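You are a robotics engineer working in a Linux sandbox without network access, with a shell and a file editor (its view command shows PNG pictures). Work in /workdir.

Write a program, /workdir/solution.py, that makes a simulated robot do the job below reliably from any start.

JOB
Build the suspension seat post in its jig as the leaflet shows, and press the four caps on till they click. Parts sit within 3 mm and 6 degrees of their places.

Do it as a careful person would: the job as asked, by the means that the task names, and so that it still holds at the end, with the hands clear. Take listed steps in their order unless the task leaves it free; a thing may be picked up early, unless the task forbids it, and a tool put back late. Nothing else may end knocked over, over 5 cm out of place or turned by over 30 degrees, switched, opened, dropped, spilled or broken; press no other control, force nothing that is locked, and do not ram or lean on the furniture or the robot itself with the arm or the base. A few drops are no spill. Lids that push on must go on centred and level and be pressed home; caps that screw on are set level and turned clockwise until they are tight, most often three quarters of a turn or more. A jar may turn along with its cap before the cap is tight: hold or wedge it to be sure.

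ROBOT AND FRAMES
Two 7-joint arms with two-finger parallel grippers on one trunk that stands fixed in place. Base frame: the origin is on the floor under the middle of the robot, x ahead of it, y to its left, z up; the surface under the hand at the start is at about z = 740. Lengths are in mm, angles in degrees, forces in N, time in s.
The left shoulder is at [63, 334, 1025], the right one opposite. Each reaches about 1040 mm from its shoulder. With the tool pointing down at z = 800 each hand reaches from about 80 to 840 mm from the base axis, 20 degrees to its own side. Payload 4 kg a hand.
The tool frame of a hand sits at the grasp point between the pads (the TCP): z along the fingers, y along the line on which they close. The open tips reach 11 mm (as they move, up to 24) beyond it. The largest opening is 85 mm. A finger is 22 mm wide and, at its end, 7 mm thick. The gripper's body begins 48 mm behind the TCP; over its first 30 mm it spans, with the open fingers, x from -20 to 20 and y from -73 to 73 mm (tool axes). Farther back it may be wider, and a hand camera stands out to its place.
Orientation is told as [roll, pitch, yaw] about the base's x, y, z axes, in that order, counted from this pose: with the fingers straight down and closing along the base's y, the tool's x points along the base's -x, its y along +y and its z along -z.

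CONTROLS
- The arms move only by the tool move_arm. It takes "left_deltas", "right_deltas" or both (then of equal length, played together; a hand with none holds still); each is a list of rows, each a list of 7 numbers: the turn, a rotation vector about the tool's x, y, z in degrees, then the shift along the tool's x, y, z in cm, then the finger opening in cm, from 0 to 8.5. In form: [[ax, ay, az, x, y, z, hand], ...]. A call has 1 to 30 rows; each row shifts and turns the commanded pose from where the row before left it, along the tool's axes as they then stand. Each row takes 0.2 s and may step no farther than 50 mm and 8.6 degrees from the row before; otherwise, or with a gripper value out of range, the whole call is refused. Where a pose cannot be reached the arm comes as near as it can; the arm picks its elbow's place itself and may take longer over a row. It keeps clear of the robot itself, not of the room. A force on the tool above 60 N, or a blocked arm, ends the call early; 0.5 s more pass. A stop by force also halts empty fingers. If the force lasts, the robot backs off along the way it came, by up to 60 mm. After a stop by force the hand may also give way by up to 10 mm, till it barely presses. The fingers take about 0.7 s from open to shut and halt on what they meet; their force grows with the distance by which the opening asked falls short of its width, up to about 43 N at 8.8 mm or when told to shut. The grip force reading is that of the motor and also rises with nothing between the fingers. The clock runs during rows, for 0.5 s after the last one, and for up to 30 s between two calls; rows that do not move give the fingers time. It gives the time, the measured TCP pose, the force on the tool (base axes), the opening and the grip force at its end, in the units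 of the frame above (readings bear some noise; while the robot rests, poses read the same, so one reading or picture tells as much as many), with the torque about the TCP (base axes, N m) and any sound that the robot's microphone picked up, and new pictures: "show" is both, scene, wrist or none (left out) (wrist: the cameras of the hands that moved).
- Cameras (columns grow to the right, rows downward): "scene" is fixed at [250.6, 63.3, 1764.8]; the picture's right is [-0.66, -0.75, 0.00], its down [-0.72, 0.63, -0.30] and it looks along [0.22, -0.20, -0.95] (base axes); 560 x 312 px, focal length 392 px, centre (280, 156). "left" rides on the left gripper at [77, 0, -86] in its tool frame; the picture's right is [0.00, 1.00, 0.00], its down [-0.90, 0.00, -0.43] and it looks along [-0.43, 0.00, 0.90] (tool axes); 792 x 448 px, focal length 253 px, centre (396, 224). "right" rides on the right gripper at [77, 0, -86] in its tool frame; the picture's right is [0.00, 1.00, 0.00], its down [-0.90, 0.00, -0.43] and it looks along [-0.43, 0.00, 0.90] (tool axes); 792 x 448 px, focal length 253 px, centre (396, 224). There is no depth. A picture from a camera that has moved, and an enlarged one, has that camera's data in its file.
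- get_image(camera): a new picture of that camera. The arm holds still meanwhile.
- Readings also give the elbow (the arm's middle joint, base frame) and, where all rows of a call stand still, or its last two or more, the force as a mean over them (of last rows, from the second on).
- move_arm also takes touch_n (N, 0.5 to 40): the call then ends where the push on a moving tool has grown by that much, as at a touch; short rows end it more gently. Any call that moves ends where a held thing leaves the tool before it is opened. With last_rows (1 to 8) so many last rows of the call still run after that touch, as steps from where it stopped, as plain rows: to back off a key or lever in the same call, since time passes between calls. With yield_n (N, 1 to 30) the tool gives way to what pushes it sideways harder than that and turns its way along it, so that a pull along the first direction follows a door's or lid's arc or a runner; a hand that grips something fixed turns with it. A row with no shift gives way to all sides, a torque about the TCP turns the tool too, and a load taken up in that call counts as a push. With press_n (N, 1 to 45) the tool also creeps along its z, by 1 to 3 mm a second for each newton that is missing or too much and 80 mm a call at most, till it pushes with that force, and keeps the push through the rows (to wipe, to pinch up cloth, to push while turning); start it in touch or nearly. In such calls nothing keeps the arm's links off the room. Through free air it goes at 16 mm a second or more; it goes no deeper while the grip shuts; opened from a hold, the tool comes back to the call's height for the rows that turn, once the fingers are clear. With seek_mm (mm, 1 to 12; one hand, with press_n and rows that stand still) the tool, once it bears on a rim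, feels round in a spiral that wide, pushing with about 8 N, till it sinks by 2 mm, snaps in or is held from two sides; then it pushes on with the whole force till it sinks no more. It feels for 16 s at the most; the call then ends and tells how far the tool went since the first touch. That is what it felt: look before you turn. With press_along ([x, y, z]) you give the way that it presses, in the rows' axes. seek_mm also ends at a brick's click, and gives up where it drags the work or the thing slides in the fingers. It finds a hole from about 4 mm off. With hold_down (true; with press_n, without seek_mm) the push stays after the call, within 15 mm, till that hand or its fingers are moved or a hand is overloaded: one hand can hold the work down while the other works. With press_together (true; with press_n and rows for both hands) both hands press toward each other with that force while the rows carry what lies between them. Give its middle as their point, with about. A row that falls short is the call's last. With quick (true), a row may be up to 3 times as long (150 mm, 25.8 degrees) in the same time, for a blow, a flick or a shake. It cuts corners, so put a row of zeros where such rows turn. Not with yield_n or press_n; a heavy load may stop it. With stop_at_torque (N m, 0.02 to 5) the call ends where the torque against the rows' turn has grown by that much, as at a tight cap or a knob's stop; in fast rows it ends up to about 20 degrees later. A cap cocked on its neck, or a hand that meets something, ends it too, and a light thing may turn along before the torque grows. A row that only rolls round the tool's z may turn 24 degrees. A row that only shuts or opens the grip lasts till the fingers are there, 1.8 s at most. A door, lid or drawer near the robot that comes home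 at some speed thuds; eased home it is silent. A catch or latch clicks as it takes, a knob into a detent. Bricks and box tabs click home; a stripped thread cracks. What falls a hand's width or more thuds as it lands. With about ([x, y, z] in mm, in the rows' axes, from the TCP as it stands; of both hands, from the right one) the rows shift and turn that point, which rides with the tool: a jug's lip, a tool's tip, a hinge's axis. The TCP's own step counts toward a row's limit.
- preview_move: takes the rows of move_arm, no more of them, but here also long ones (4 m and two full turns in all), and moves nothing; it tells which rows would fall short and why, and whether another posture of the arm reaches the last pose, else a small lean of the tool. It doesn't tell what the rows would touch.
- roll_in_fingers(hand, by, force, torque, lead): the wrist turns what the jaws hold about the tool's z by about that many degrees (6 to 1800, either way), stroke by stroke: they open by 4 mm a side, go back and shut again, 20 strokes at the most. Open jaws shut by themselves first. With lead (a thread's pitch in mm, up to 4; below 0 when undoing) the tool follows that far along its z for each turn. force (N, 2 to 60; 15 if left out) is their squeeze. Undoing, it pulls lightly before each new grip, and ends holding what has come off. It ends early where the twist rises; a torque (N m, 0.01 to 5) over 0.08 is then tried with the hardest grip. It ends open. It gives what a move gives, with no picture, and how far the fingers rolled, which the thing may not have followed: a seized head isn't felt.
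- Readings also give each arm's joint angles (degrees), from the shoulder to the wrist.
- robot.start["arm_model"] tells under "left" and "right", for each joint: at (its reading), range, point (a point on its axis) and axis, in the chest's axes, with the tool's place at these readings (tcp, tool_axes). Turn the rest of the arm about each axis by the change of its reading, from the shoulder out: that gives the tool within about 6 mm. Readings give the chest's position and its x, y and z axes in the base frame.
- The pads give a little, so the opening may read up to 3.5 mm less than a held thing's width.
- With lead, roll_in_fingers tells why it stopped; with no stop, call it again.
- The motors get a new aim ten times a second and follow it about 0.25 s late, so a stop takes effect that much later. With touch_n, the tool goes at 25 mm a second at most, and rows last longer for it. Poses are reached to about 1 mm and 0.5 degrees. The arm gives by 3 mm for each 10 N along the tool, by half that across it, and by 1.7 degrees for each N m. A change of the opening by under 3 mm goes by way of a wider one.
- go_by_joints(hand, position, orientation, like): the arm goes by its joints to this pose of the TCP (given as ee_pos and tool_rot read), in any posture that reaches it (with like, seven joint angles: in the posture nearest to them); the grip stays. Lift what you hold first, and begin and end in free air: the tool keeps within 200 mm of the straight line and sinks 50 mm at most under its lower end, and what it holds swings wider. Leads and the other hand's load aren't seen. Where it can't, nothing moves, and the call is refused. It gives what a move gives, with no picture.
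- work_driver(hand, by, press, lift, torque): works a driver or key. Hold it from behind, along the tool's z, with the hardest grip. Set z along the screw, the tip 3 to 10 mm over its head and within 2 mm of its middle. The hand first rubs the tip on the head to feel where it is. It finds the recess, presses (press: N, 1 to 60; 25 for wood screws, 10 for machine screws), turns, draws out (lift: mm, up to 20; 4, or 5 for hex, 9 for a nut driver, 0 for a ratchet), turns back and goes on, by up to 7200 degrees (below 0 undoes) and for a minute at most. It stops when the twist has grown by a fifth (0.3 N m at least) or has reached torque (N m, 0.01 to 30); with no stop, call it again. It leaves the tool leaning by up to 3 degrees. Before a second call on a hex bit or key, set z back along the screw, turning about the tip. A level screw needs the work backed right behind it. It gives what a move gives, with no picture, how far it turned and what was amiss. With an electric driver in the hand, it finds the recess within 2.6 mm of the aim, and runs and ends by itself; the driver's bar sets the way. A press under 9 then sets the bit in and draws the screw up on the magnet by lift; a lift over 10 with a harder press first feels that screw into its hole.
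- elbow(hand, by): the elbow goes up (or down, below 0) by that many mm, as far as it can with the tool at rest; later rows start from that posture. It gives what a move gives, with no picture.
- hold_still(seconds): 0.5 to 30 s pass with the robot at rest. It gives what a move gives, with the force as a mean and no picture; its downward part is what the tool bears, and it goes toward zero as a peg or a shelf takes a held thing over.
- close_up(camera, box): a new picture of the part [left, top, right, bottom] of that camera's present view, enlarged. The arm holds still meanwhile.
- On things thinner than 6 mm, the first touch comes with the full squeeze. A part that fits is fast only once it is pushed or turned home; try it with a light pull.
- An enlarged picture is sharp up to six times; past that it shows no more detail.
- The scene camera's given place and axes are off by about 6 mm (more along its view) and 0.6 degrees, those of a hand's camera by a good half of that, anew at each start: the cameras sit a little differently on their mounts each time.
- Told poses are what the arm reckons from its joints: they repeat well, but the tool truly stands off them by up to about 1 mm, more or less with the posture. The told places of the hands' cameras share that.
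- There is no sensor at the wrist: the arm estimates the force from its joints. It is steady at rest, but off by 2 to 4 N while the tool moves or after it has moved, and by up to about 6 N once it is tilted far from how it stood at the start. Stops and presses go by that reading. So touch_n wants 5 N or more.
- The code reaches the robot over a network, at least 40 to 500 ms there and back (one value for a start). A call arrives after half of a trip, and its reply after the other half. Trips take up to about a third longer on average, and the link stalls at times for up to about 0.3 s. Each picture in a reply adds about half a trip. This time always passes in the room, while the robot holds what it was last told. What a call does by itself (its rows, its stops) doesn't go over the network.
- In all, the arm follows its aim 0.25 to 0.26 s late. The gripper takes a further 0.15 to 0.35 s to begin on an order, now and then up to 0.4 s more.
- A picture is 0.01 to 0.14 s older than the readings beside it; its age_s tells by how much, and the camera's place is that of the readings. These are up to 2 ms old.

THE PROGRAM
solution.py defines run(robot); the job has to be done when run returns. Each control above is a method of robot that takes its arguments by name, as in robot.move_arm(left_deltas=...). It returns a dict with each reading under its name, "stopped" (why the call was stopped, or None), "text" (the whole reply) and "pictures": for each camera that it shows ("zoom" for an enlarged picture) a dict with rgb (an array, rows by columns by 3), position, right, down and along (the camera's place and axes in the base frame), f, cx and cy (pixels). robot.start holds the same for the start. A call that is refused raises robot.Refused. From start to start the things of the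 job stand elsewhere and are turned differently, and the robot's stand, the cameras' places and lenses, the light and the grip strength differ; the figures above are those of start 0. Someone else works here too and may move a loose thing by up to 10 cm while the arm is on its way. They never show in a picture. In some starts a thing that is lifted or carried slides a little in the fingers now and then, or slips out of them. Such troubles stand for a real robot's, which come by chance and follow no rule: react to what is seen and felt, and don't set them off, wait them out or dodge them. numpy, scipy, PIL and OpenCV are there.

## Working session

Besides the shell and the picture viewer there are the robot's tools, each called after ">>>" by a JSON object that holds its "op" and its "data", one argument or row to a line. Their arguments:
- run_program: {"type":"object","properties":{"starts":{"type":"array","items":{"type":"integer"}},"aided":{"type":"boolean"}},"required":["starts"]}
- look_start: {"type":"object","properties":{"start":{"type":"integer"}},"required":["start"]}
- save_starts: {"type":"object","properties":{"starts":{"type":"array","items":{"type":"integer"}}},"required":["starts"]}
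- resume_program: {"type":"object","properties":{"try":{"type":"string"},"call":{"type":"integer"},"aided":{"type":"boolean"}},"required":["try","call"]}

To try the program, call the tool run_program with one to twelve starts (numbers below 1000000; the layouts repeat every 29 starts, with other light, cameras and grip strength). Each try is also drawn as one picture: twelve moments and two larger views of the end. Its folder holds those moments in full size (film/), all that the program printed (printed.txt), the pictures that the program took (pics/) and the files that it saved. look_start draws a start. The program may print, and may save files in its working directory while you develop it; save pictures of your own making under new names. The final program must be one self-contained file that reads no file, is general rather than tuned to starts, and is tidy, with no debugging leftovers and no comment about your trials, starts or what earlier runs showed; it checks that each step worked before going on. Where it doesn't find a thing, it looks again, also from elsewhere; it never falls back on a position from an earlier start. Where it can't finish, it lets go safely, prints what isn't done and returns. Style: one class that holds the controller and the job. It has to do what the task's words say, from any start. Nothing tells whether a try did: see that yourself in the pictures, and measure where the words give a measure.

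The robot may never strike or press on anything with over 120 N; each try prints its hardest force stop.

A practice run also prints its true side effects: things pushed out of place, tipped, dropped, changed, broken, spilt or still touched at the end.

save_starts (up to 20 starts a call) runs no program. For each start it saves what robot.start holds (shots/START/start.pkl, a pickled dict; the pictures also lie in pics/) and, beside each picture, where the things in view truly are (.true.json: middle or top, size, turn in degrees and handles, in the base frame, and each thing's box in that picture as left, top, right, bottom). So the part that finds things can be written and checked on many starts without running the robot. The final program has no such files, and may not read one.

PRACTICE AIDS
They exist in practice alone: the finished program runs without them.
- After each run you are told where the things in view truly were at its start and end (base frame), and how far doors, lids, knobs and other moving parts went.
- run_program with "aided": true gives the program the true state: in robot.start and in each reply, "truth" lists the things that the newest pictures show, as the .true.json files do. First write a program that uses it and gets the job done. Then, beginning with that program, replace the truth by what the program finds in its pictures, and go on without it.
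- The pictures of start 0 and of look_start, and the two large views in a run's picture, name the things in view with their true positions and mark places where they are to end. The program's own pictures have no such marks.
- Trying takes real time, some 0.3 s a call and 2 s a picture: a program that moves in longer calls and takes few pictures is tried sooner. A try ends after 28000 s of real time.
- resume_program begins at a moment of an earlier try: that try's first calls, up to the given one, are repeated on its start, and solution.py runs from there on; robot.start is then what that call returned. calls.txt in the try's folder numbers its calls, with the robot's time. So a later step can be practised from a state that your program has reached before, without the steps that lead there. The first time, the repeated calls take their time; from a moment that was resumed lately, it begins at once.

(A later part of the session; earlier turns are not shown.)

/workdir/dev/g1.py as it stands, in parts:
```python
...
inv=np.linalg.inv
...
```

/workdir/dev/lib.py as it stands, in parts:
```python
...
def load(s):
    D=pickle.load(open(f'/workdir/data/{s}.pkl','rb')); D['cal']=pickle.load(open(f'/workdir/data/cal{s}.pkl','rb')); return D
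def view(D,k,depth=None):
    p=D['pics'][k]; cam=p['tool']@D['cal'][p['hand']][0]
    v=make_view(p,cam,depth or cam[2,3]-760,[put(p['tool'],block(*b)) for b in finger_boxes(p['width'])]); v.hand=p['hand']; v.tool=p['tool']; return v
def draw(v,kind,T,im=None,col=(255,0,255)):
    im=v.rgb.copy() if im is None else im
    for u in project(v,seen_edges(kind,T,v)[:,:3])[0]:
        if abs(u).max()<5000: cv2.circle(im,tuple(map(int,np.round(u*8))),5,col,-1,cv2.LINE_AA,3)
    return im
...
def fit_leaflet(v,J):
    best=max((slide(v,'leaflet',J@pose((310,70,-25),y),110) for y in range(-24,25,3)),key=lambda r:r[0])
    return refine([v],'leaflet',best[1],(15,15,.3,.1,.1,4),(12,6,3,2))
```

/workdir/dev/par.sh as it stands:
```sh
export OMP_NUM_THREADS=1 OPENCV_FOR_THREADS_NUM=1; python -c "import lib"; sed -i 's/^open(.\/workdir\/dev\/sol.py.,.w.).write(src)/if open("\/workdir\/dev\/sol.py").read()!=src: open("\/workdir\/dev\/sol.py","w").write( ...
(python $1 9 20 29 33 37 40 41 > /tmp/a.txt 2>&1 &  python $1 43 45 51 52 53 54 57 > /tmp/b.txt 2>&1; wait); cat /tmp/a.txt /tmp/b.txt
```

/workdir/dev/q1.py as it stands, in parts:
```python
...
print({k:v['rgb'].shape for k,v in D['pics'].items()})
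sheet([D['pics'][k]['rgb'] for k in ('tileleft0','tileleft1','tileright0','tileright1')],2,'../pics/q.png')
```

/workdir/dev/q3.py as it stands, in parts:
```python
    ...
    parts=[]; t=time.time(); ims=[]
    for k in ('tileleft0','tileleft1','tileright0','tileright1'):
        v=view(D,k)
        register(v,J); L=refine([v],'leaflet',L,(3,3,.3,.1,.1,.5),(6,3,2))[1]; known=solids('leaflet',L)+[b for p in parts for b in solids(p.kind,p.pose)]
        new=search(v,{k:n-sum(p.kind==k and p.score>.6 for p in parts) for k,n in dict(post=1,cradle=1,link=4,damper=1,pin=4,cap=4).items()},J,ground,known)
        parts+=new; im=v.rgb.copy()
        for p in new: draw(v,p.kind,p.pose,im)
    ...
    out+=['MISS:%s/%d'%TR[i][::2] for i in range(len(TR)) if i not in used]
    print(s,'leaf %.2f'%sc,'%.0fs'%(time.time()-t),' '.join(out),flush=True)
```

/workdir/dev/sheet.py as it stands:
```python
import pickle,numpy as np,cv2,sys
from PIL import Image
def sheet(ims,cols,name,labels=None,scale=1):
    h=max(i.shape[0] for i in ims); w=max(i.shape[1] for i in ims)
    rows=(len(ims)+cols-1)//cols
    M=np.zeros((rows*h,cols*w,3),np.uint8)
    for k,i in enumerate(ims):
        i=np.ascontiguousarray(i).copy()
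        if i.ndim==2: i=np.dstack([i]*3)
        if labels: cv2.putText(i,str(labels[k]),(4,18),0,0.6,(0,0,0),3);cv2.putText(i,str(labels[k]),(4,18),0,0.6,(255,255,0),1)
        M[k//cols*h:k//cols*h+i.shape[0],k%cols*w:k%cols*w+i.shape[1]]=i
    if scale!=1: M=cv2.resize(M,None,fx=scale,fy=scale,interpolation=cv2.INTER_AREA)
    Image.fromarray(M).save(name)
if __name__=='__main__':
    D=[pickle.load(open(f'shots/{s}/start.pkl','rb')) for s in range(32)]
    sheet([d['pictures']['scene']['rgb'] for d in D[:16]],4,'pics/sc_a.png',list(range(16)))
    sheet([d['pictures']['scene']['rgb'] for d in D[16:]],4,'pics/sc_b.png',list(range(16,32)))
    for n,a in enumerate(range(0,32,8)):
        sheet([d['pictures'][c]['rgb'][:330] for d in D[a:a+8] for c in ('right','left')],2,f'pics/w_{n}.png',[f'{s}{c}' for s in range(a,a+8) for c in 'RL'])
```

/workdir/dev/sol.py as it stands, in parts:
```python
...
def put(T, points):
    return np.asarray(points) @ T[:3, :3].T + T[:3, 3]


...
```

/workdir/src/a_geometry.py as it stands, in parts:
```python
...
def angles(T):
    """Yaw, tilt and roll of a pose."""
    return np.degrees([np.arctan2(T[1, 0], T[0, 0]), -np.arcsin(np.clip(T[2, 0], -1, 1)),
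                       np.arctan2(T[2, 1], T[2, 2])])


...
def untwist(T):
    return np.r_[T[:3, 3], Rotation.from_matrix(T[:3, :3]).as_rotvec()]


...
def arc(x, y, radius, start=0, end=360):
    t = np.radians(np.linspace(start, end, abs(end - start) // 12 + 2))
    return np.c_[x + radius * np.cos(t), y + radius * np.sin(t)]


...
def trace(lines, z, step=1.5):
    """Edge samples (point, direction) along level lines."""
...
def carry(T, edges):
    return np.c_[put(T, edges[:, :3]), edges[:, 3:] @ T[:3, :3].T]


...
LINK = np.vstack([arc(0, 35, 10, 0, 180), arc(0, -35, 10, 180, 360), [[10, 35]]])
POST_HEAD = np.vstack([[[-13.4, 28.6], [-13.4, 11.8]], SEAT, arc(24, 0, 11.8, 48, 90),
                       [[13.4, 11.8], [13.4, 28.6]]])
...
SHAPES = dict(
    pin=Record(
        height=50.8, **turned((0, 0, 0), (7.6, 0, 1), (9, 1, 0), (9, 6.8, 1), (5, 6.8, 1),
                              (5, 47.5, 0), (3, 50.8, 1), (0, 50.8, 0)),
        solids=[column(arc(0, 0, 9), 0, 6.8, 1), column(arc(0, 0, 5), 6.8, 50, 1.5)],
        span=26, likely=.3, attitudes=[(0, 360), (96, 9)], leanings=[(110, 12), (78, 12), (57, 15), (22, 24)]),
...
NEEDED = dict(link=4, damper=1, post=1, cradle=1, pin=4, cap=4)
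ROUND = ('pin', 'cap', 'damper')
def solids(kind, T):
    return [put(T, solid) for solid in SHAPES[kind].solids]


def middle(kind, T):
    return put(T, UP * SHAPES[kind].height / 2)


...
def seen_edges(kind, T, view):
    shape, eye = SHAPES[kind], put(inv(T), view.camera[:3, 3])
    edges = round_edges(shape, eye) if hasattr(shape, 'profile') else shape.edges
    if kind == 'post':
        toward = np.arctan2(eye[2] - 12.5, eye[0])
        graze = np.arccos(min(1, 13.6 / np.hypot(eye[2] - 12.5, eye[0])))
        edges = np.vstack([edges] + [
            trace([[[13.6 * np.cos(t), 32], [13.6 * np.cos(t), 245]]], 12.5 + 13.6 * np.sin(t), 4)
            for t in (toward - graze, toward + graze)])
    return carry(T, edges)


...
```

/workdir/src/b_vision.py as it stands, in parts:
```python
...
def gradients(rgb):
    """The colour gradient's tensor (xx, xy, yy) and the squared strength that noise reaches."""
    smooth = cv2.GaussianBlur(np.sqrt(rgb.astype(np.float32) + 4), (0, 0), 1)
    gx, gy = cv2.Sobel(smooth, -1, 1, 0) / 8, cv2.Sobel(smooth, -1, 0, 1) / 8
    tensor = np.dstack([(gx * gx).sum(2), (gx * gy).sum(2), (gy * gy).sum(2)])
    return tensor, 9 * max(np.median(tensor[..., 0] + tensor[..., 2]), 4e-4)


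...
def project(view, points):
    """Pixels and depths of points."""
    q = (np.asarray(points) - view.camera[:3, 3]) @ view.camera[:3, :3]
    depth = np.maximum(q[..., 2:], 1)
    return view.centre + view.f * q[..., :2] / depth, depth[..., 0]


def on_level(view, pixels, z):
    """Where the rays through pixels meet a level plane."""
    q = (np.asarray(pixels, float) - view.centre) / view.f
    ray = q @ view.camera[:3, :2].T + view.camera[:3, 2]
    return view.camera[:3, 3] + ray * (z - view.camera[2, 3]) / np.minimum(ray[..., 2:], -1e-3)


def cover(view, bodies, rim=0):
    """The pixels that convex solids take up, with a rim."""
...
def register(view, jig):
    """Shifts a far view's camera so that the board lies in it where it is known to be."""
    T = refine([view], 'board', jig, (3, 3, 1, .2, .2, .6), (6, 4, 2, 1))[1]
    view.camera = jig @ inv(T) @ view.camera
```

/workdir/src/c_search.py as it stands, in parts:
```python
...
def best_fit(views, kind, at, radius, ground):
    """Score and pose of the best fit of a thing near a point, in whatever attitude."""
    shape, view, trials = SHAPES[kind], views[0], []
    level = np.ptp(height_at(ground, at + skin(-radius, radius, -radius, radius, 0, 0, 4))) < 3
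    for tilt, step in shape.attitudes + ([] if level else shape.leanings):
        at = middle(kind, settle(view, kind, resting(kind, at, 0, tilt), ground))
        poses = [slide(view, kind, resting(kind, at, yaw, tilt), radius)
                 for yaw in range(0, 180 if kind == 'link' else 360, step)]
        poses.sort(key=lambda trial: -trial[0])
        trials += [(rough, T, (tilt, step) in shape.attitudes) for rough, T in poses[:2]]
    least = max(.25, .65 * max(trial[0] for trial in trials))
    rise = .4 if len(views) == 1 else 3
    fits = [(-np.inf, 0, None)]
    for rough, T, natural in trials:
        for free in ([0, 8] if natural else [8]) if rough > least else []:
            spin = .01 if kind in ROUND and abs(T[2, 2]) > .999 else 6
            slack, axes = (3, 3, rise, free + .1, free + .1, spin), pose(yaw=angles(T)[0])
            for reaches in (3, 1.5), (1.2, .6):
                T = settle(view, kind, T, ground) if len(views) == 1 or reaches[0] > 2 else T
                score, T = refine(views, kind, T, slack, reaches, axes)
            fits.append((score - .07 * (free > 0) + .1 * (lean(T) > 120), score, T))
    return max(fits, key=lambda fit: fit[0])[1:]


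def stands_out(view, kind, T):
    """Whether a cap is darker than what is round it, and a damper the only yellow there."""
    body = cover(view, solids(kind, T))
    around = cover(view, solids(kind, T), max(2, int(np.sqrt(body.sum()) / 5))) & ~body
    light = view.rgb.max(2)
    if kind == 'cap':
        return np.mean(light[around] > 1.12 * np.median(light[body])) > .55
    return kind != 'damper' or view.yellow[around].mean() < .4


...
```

```bash
cd /workdir/dev && cat > q5.py <<'E'
from lib import *
s=int(sys.argv[1]); D=load(s); J=D['cal']['right'][1]; ims=[]
for k in ('tileleft0','tileleft1','tileright0','tileright1'):
    v=view(D,k); c0=v.camera.copy(); register(v,J); print(k,untwist(v.camera@inv(c0))[3:]*57,(on_level(v,v.centre,752)-put(c0@inv(v.camera),on_level(v,v.centre,752))))
    im=v.rgb.copy(); e=cv2.resize(np.max(v.clear,0),tuple(v.size))>.45
    im[e]=im[e]//2+np.uint8([0,100,100]); draw(v,'board',J,im); ims.append(im)
sheet(ims,2,'../pics/q.png')
E
python q5.py 45
```

```text
tileleft0 [0.01 0.25 0.51] [-3.08  2.38 -0.93]
tileleft1 [-0.21 -0.02  0.55] [-5.85  1.82 -1.98]
tileright0 [-0.19  0.35 -0.12] [-0.41 -0.45  0.31]
tileright1 [-0.17  0.06 -0.04] [ 0.38 -0.41  0.54]
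```

View /workdir/pics/q.png

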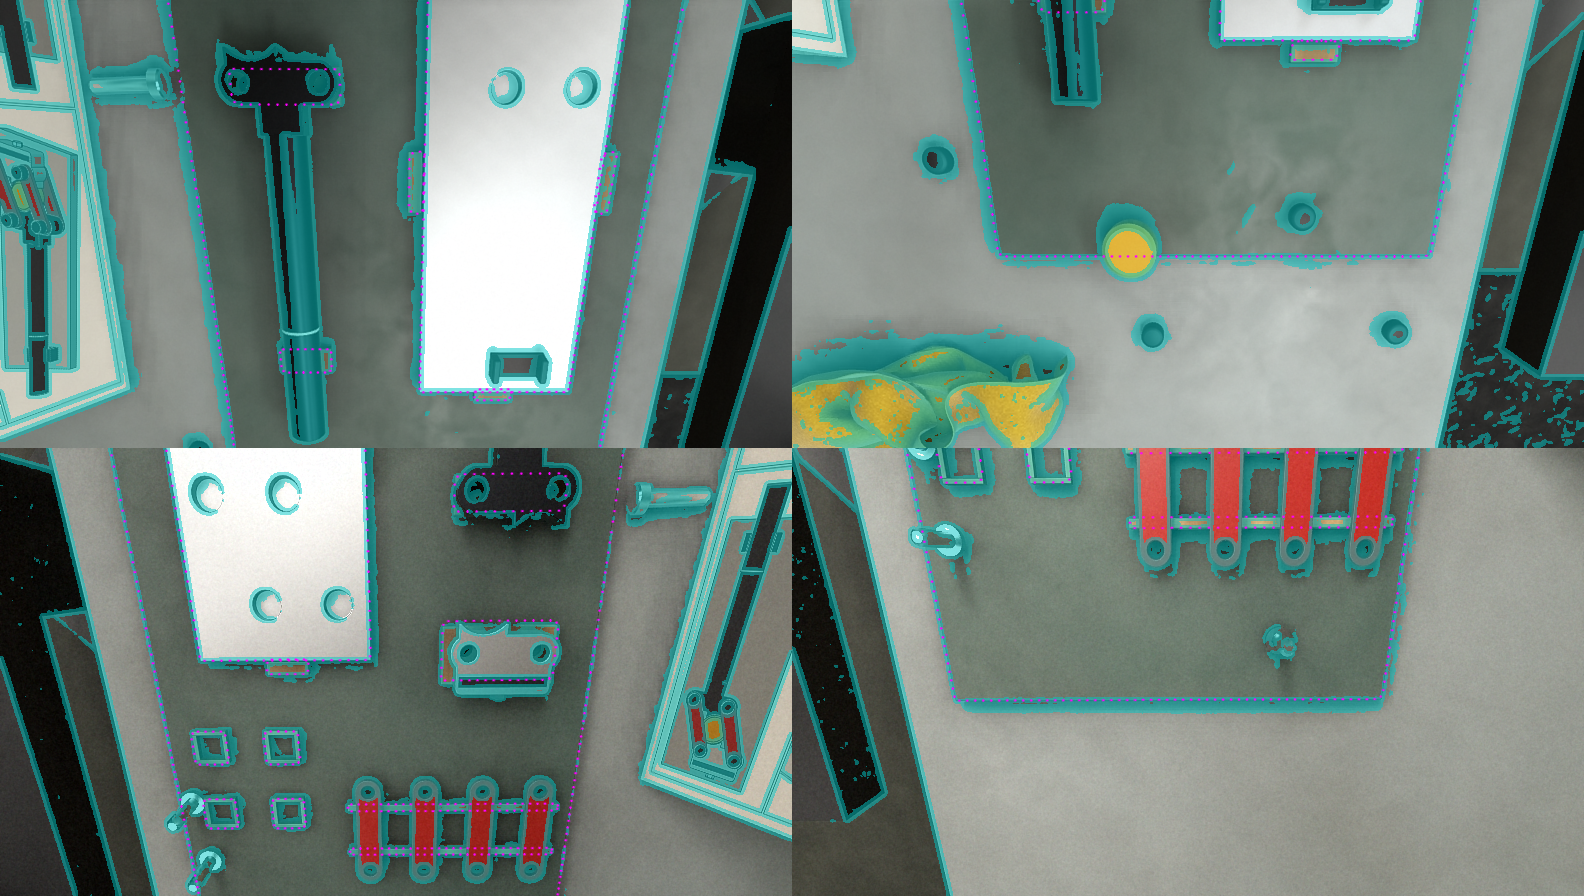

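```bash
cd /workdir && python - <<'E'
p='/workdir/src/b_vision.py'; s=open(p).read()
s=s.replace('''    return tensor, 9 * max(np.median(tensor[..., 0] + tensor[..., 2]), 4e-4)
''','''    slope = np.sqrt(tensor[..., 0] + tensor[..., 2]) + 1e-6
    sharp = cv2.morphologyEx(slope, cv2.MORPH_TOPHAT, np.ones((5, 5))) / slope
    return tensor * np.minimum(1.5 * sharp, 1)[..., None] ** 2, 6 * max(np.median(slope), .02) ** 2
''').replace('''"""The colour gradient's tensor (xx, xy, yy) and the squared strength that noise reaches."""''','''"""The colour gradient's tensor (xx, xy, yy), without soft shadows, and its level in noise."""''')
open(p,'w').write(s)
p='/workdir/dev/q3.py'; s=open(p).read()
s=s.replace("register(v,J)","register(v,D['cal'][v.hand][1])").replace("        v=view(D,k)\n","        v=view(D,k); J=D['cal'][v.hand][1]\n")
s=s.replace("""    print(s,'leaf""","""    fp=sorted([int(o[5:]) for o in out if o.startswith('F:pin')])[::-1]; out=[o for o in out if not o.startswith('F:pin')]+['FP',str(fp)]
    print(s,'leaf""")
open(p,'w').write(s)
E
cd dev; python q5.py 45 >/dev/null; sh par.sh q3.py
```

```text
9 leaf 0.99 24s po61 ca95 T13/0 ca74 da71 ca91 ca59 li74 E5 T19/0 li75 E3 li74 li79 cr89 pi63 E7 T22/0 pi42 pi60 MISS:pin/0 FP [37, 34]
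20 leaf 0.97 26s po65 ca55 pi62 pi65 ca93 da68 ca79 ca75 li84 E3 T9/0 li85 E3 li84 li86 cr93 pi42 pi47 E15 T32/0 F:cap68 FP [38, 37, 37, 37, 36, 36, 35, 34, 33, 31, 31, 30]
29 leaf 0.98 20s po61 ca95 T8/0 ca84 da71 ca84 T0/180 ca92 li80 E4 li77 li80 li81 cr94 pi46 pi35 pi54 MISS:pin/0 FP [41, 38, 37, 37, 35, 34, 32, 31, 31]
33 leaf 0.98 21s po55 pi52 E6 pi36 E13 T122/102 F:cap66 da66 ca67 ca94 T20/0 ca95 li77 E4 T11/0 li70 li73 li77 cr88 pi46 pi46 MISS:pin/0 MISS:cap/0 FP [31]
37 leaf 0.99 23s po60 ca92 ca92 da76 ca68 ca89 li82 E3 T8/0 li77 li81 li83 cr94 pi60 pi45 pi47 pi65 FP [37, 36, 36, 35, 35, 33, 32]
40 leaf 0.84 27s po60 pi69 ca91 ca51 E5 T102/90 da63 ca93 ca56 ca54 E4 li78 E4 T13/0 li76 li72 li80 cr90 pi42 pi50 pi57 F:cap82 F:cap58 F:cap42 FP [35, 34, 33, 32, 30]
41 leaf 0.97 29s po55 ca77 ca89 ca91 ca75 li80 E3 T9/0 li76 li82 li84 cr93 pi40 pi64 pi55 pi56 MISS:damper/35 FP [40, 37, 36, 36]
43 leaf 0.98 19s po61 ca68 ca83 E6 T53/0 ca74 da69 ca87 li57 li72 E4 T14/0 li63 li67 cr78 pi53 E14 pi43 pi47 MISS:pin/0 FP [36, 34, 32, 31, 31]
45 leaf 0.99 20s po69 pi46 da67 ca95 ca95 ca97 ca94 li76 E3 li78 E6 T9/0 li79 E3 li84 cr93 E3 pi62 pi42 E11 pi31 E3 FP [38, 31]
51 leaf 0.79 27s po64 ca92 ca79 ca94 li78 E4 T12/0 li71 li75 li78 cr89 pi58 pi50 pi42 pi42 F:cap71 MISS:damper/0 MISS:cap/180 FP [33]
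52 leaf 0.99 22s pi34 E12 T21/0 ca94 ca95 F:cap62 F:cap52 F:cap59 F:cap64 da76 po71 li78 E4 T12/0 li82 E4 li77 li82 cr91 pi57 pi72 E11 T31/0 pi43 pi30 E10 T22/0 MISS:cap/0 MISS:cap/0 FP [55, 51, 48, 48, 39, 37, 37, 36, 34, 34, 34, 32, 30]
53 leaf 0.99 20s po65 ca70 ca82 da67 ca93 ca68 li79 E4 T13/0 li71 li74 li79 cr89 pi48 pi46 pi58 pi70 FP [38, 37, 37, 37, 36, 36, 35, 32]
54 leaf 0.34 24s po63 ca68 pi54 ca96 da74 ca97 F:cap95 li70 E3 li72 E5 T13/0 li69 li65 cr79 pi48 E12 pi48 pi33 pi35 MISS:cap/0 FP [45, 39, 38, 38, 38, 37, 36, 36, 35, 35, 34, 33, 32, 30, 30]
57 leaf 0.98 25s da79 po65 ca75 ca97 ca97 ca96 li74 E4 T13/0 li75 li70 li74 cr86 pi40 pi59 pi34 MISS:pin/0 FP [42, 37, 32, 32, 31]
```

View /workdir/pics/s20.png

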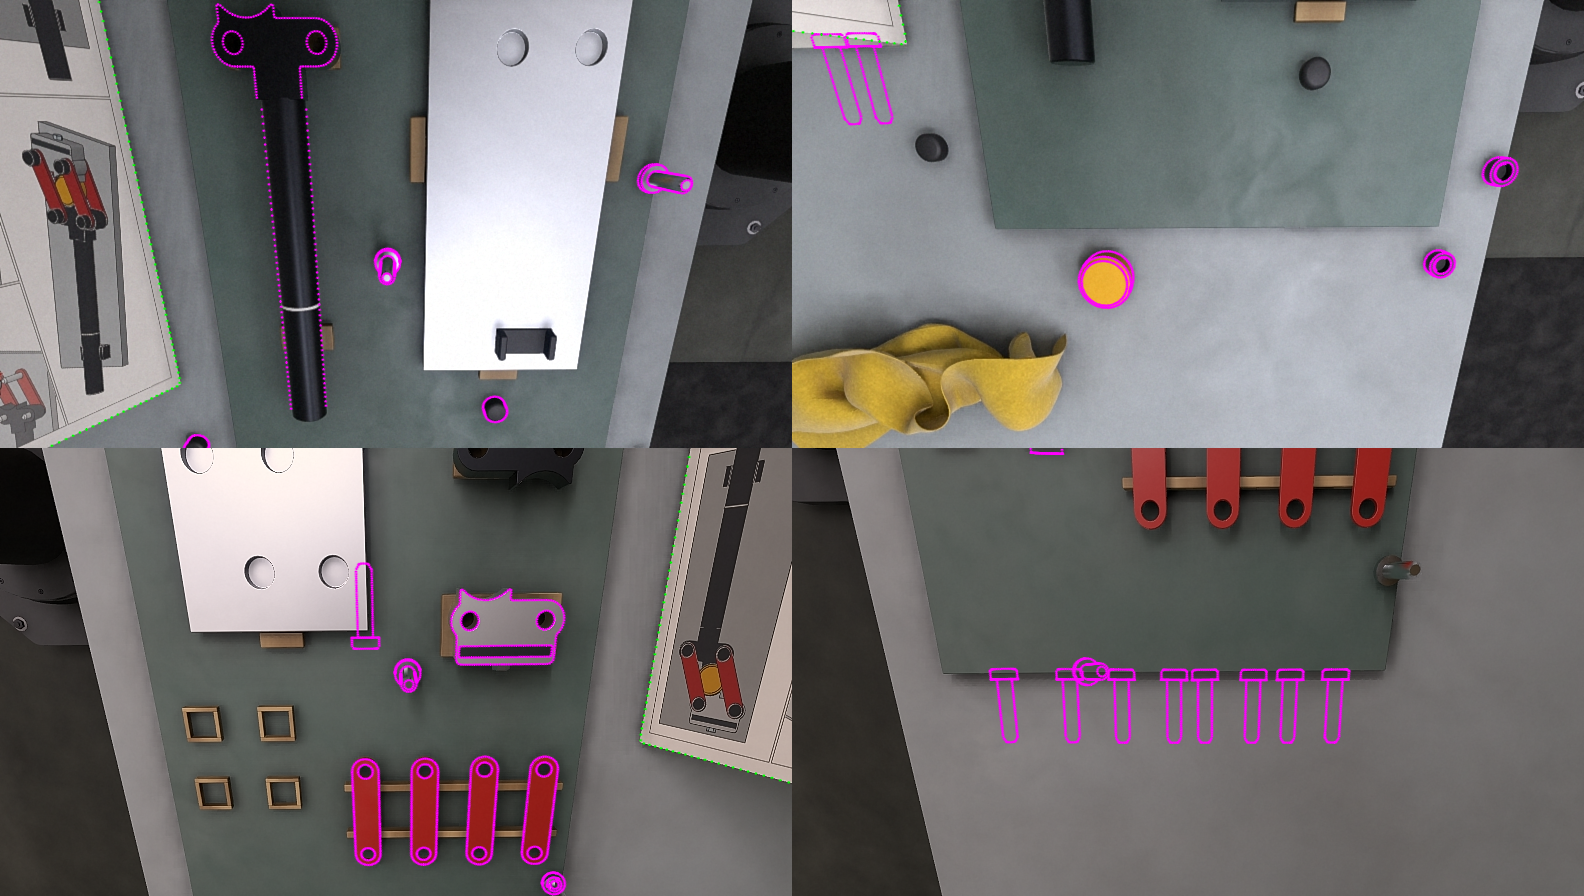

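```bash
cd /workdir && python - <<'E'
p='/workdir/src/a_geometry.py'; s=open(p).read()
s=s.replace('''    if kind == 'post':
        toward''','''    if kind == 'link':
        sight = eye - LINK_FOOT[:, :3]
        edges = np.vstack([edges, LINK_FOOT[np.cross(sight, LINK_FOOT[:, 3:])[:, 2] > 0]])
    if kind == 'post':
        toward''')
s=s.replace("POST_HEAD = ","LINK_FOOT = trace([LINK, arc(0, 35, 5.6)[::-1], arc(0, -35, 5.6)[::-1]], 0)\nPOST_HEAD = ",1)
s=s.replace('''    return carry(T, edges)
''','''    edges = carry(T, edges)
    if kind in NEEDED:
        pixels, depth = project(view, edges[:, :3])
        cells = np.round(pixels * depth.mean() / view.f / 1.2) @ [1, 1e5]
        edges = edges[np.sort(np.unique(cells, return_index=True)[1])]
    return edges
''')
open(p,'w').write(s)
p='/workdir/src/c_search.py'; s=open(p).read()
s=s.replace("score - .07 * (free > 0)","score - (.16 - .05 * len(views)) * (free > 0)")
s=s.replace('''    body = cover(view, solids(kind, T))
    around''','''    pixels = project(view, solids(kind, T)[0 if kind == 'post' else -1])[0]
    if (pixels < 0).any() or (pixels > view.size).any():
        return False
    body = cover(view, solids(kind, T))
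    around''')
s+='''

def merge(parts, found):
    """Adds new findings to a list; of two at one place the clearer one stays."""
    kept = []
    for part in sorted(parts + found, key=lambda part: SHAPES[part.kind].likely - part.score):
        at = middle(part.kind, part.pose)
        if all(norm((at - middle(other.kind, other.pose))[:2]) > 16 for other in kept):
            kept.append(part)
    return kept
'''
open(p,'w').write(s)
p='/workdir/dev/q3.py'; s=open(p).read()
s=s.replace("parts+=new;","parts=merge(parts,new);").replace("for p in parts for b in solids","for p in parts if p.kind not in ROUND for b in solids").replace("n-sum(p.kind==k and p.score>.6 for p in parts)","n-sum(p.kind==k and k not in ROUND for p in parts)")
open(p,'w').write(s)
E
cd dev; sh par.sh q3.py
```

```text
9 leaf 0.99 26s ca96 T13/0 ca93 ca80 cr89 pi64 pi59 pi56 E3 ca68 li76 li72 pi50 E10 li69 da68 li62 po61 FP [32]
20 leaf 0.97 30s ca95 ca92 cr93 ca79 pi64 pi62 li81 ca73 li80 li76 pi54 li69 pi45 da65 F:cap56 po65 FP [40, 37, 36, 34, 33, 33, 32]
29 leaf 0.98 24s ca92 ca91 ca87 ca84 T0/180 cr94 li78 li78 li74 pi52 da69 li68 pi46 pi42 pi39 po61 FP [35, 33, 33, 33, 32]
33 leaf 0.98 27s ca95 ca94 ca85 cr88 ca72 pi55 li73 pi53 E3 li71 li68 pi45 da65 li64 po55 F:cap44 MISS:pin/0 FP [31, 30]
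37 leaf 0.99 26s ca93 ca89 ca86 cr94 ca82 T0/180 pi69 pi62 pi62 li79 li79 da75 li74 li68 pi46 po60 F:cap44 FP [34, 33, 32]
40 leaf 0.84 27s ca94 ca91 ca90 E3 pi70 cr90 li77 pi56 li74 pi51 li71 ca59 li66 pi44 da62 po60 FP [31]
41 leaf 0.97 29s ca93 ca91 ca90 ca87 T0/180 cr93 pi65 li79 li79 li73 pi50 li66 pi44 pi42 po55 MISS:damper/35 FP [34, 32, 32]
43 leaf 0.98 27s ca87 ca87 ca82 cr78 ca67 pi51 E14 li67 pi47 da66 pi45 li62 li61 li59 po61 F:cap46 pi31 FP [38]
45 leaf 0.99 27s ca97 ca95 ca94 ca94 cr93 E3 pi66 li77 li75 li73 E3 pi49 po69 li66 E4 da65 pi42 E11 pi33 E3 FP []
51 leaf 0.79 23s ca94 ca93 ca80 cr89 pi62 li75 pi52 li72 li69 pi45 li64 po64 pi41 MISS:damper/0 MISS:cap/180 FP [32, 30]
52 leaf 0.99 31s ca96 ca95 ca95 ca83 cr91 pi62 li78 da77 pi57 pi57 li76 li73 po73 pi47 li66 FP [63, 51, 47, 43, 42, 40, 31]
53 leaf 0.99 29s ca93 ca84 T0/180 pi69 ca79 T0/180 cr89 ca74 pi56 li76 li75 li71 pi47 da67 pi46 li65 po65 FP [33, 33]
54 leaf 0.34 24s ca97 ca96 ca85 T0/180 ca80 E13 pi62 cr80 pi55 da72 li70 pi48 E12 li66 li66 li62 po63 pi32 FP [40, 38, 38, 38, 34, 34, 34, 34]
57 leaf 0.98 31s ca97 ca97 ca95 cr86 ca74 pi58 da77 li74 li69 li68 pi47 po65 li63 pi42 pi30 FP [31, 30, 30, 30]
```

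```bash
cd /workdir/dev && python - <<'E'
from lib import *
from PIL import Image
a=[np.array(Image.open(f'../pics/s{s}.png')) for s in (41,51,33)]
D=load(54); ims=[a[0][:448,792:],a[1][:448,792:],a[1][:448,:792],a[2][:448,:792]]
for k in ('wideleft','wideright'):
    v=view(D,k); sc,L=fit_leaflet(v,D['cal']['left'][1]); print(sc,(inv(D['cal']['left'][1])@L)[:3,3],angles(L)); ims.append(draw(v,'leaflet',L))
sheet(ims,2,'../pics/q.png',scale=.8)
print([t for t in D['things'] if 'leaf' in t['name']],D['B'])
E
```

```text
0.3322278439444615 [408.75  61.66 -25.  ] [ 2.17 -0.   -0.  ]
0.7235699979876064 [300.27 107.43 -25.  ] [11.07 -0.09  0.15]
[{'name': 'post leaflet', 'centre': [771.0, 103.0, 873.0], 'size': [420.0, 193.0, 265.0], 'yaw': -80.0, 'tilt': 0, 'foot_top_z': [740.0, 1005.0]}] [440.   0. 752.]
```

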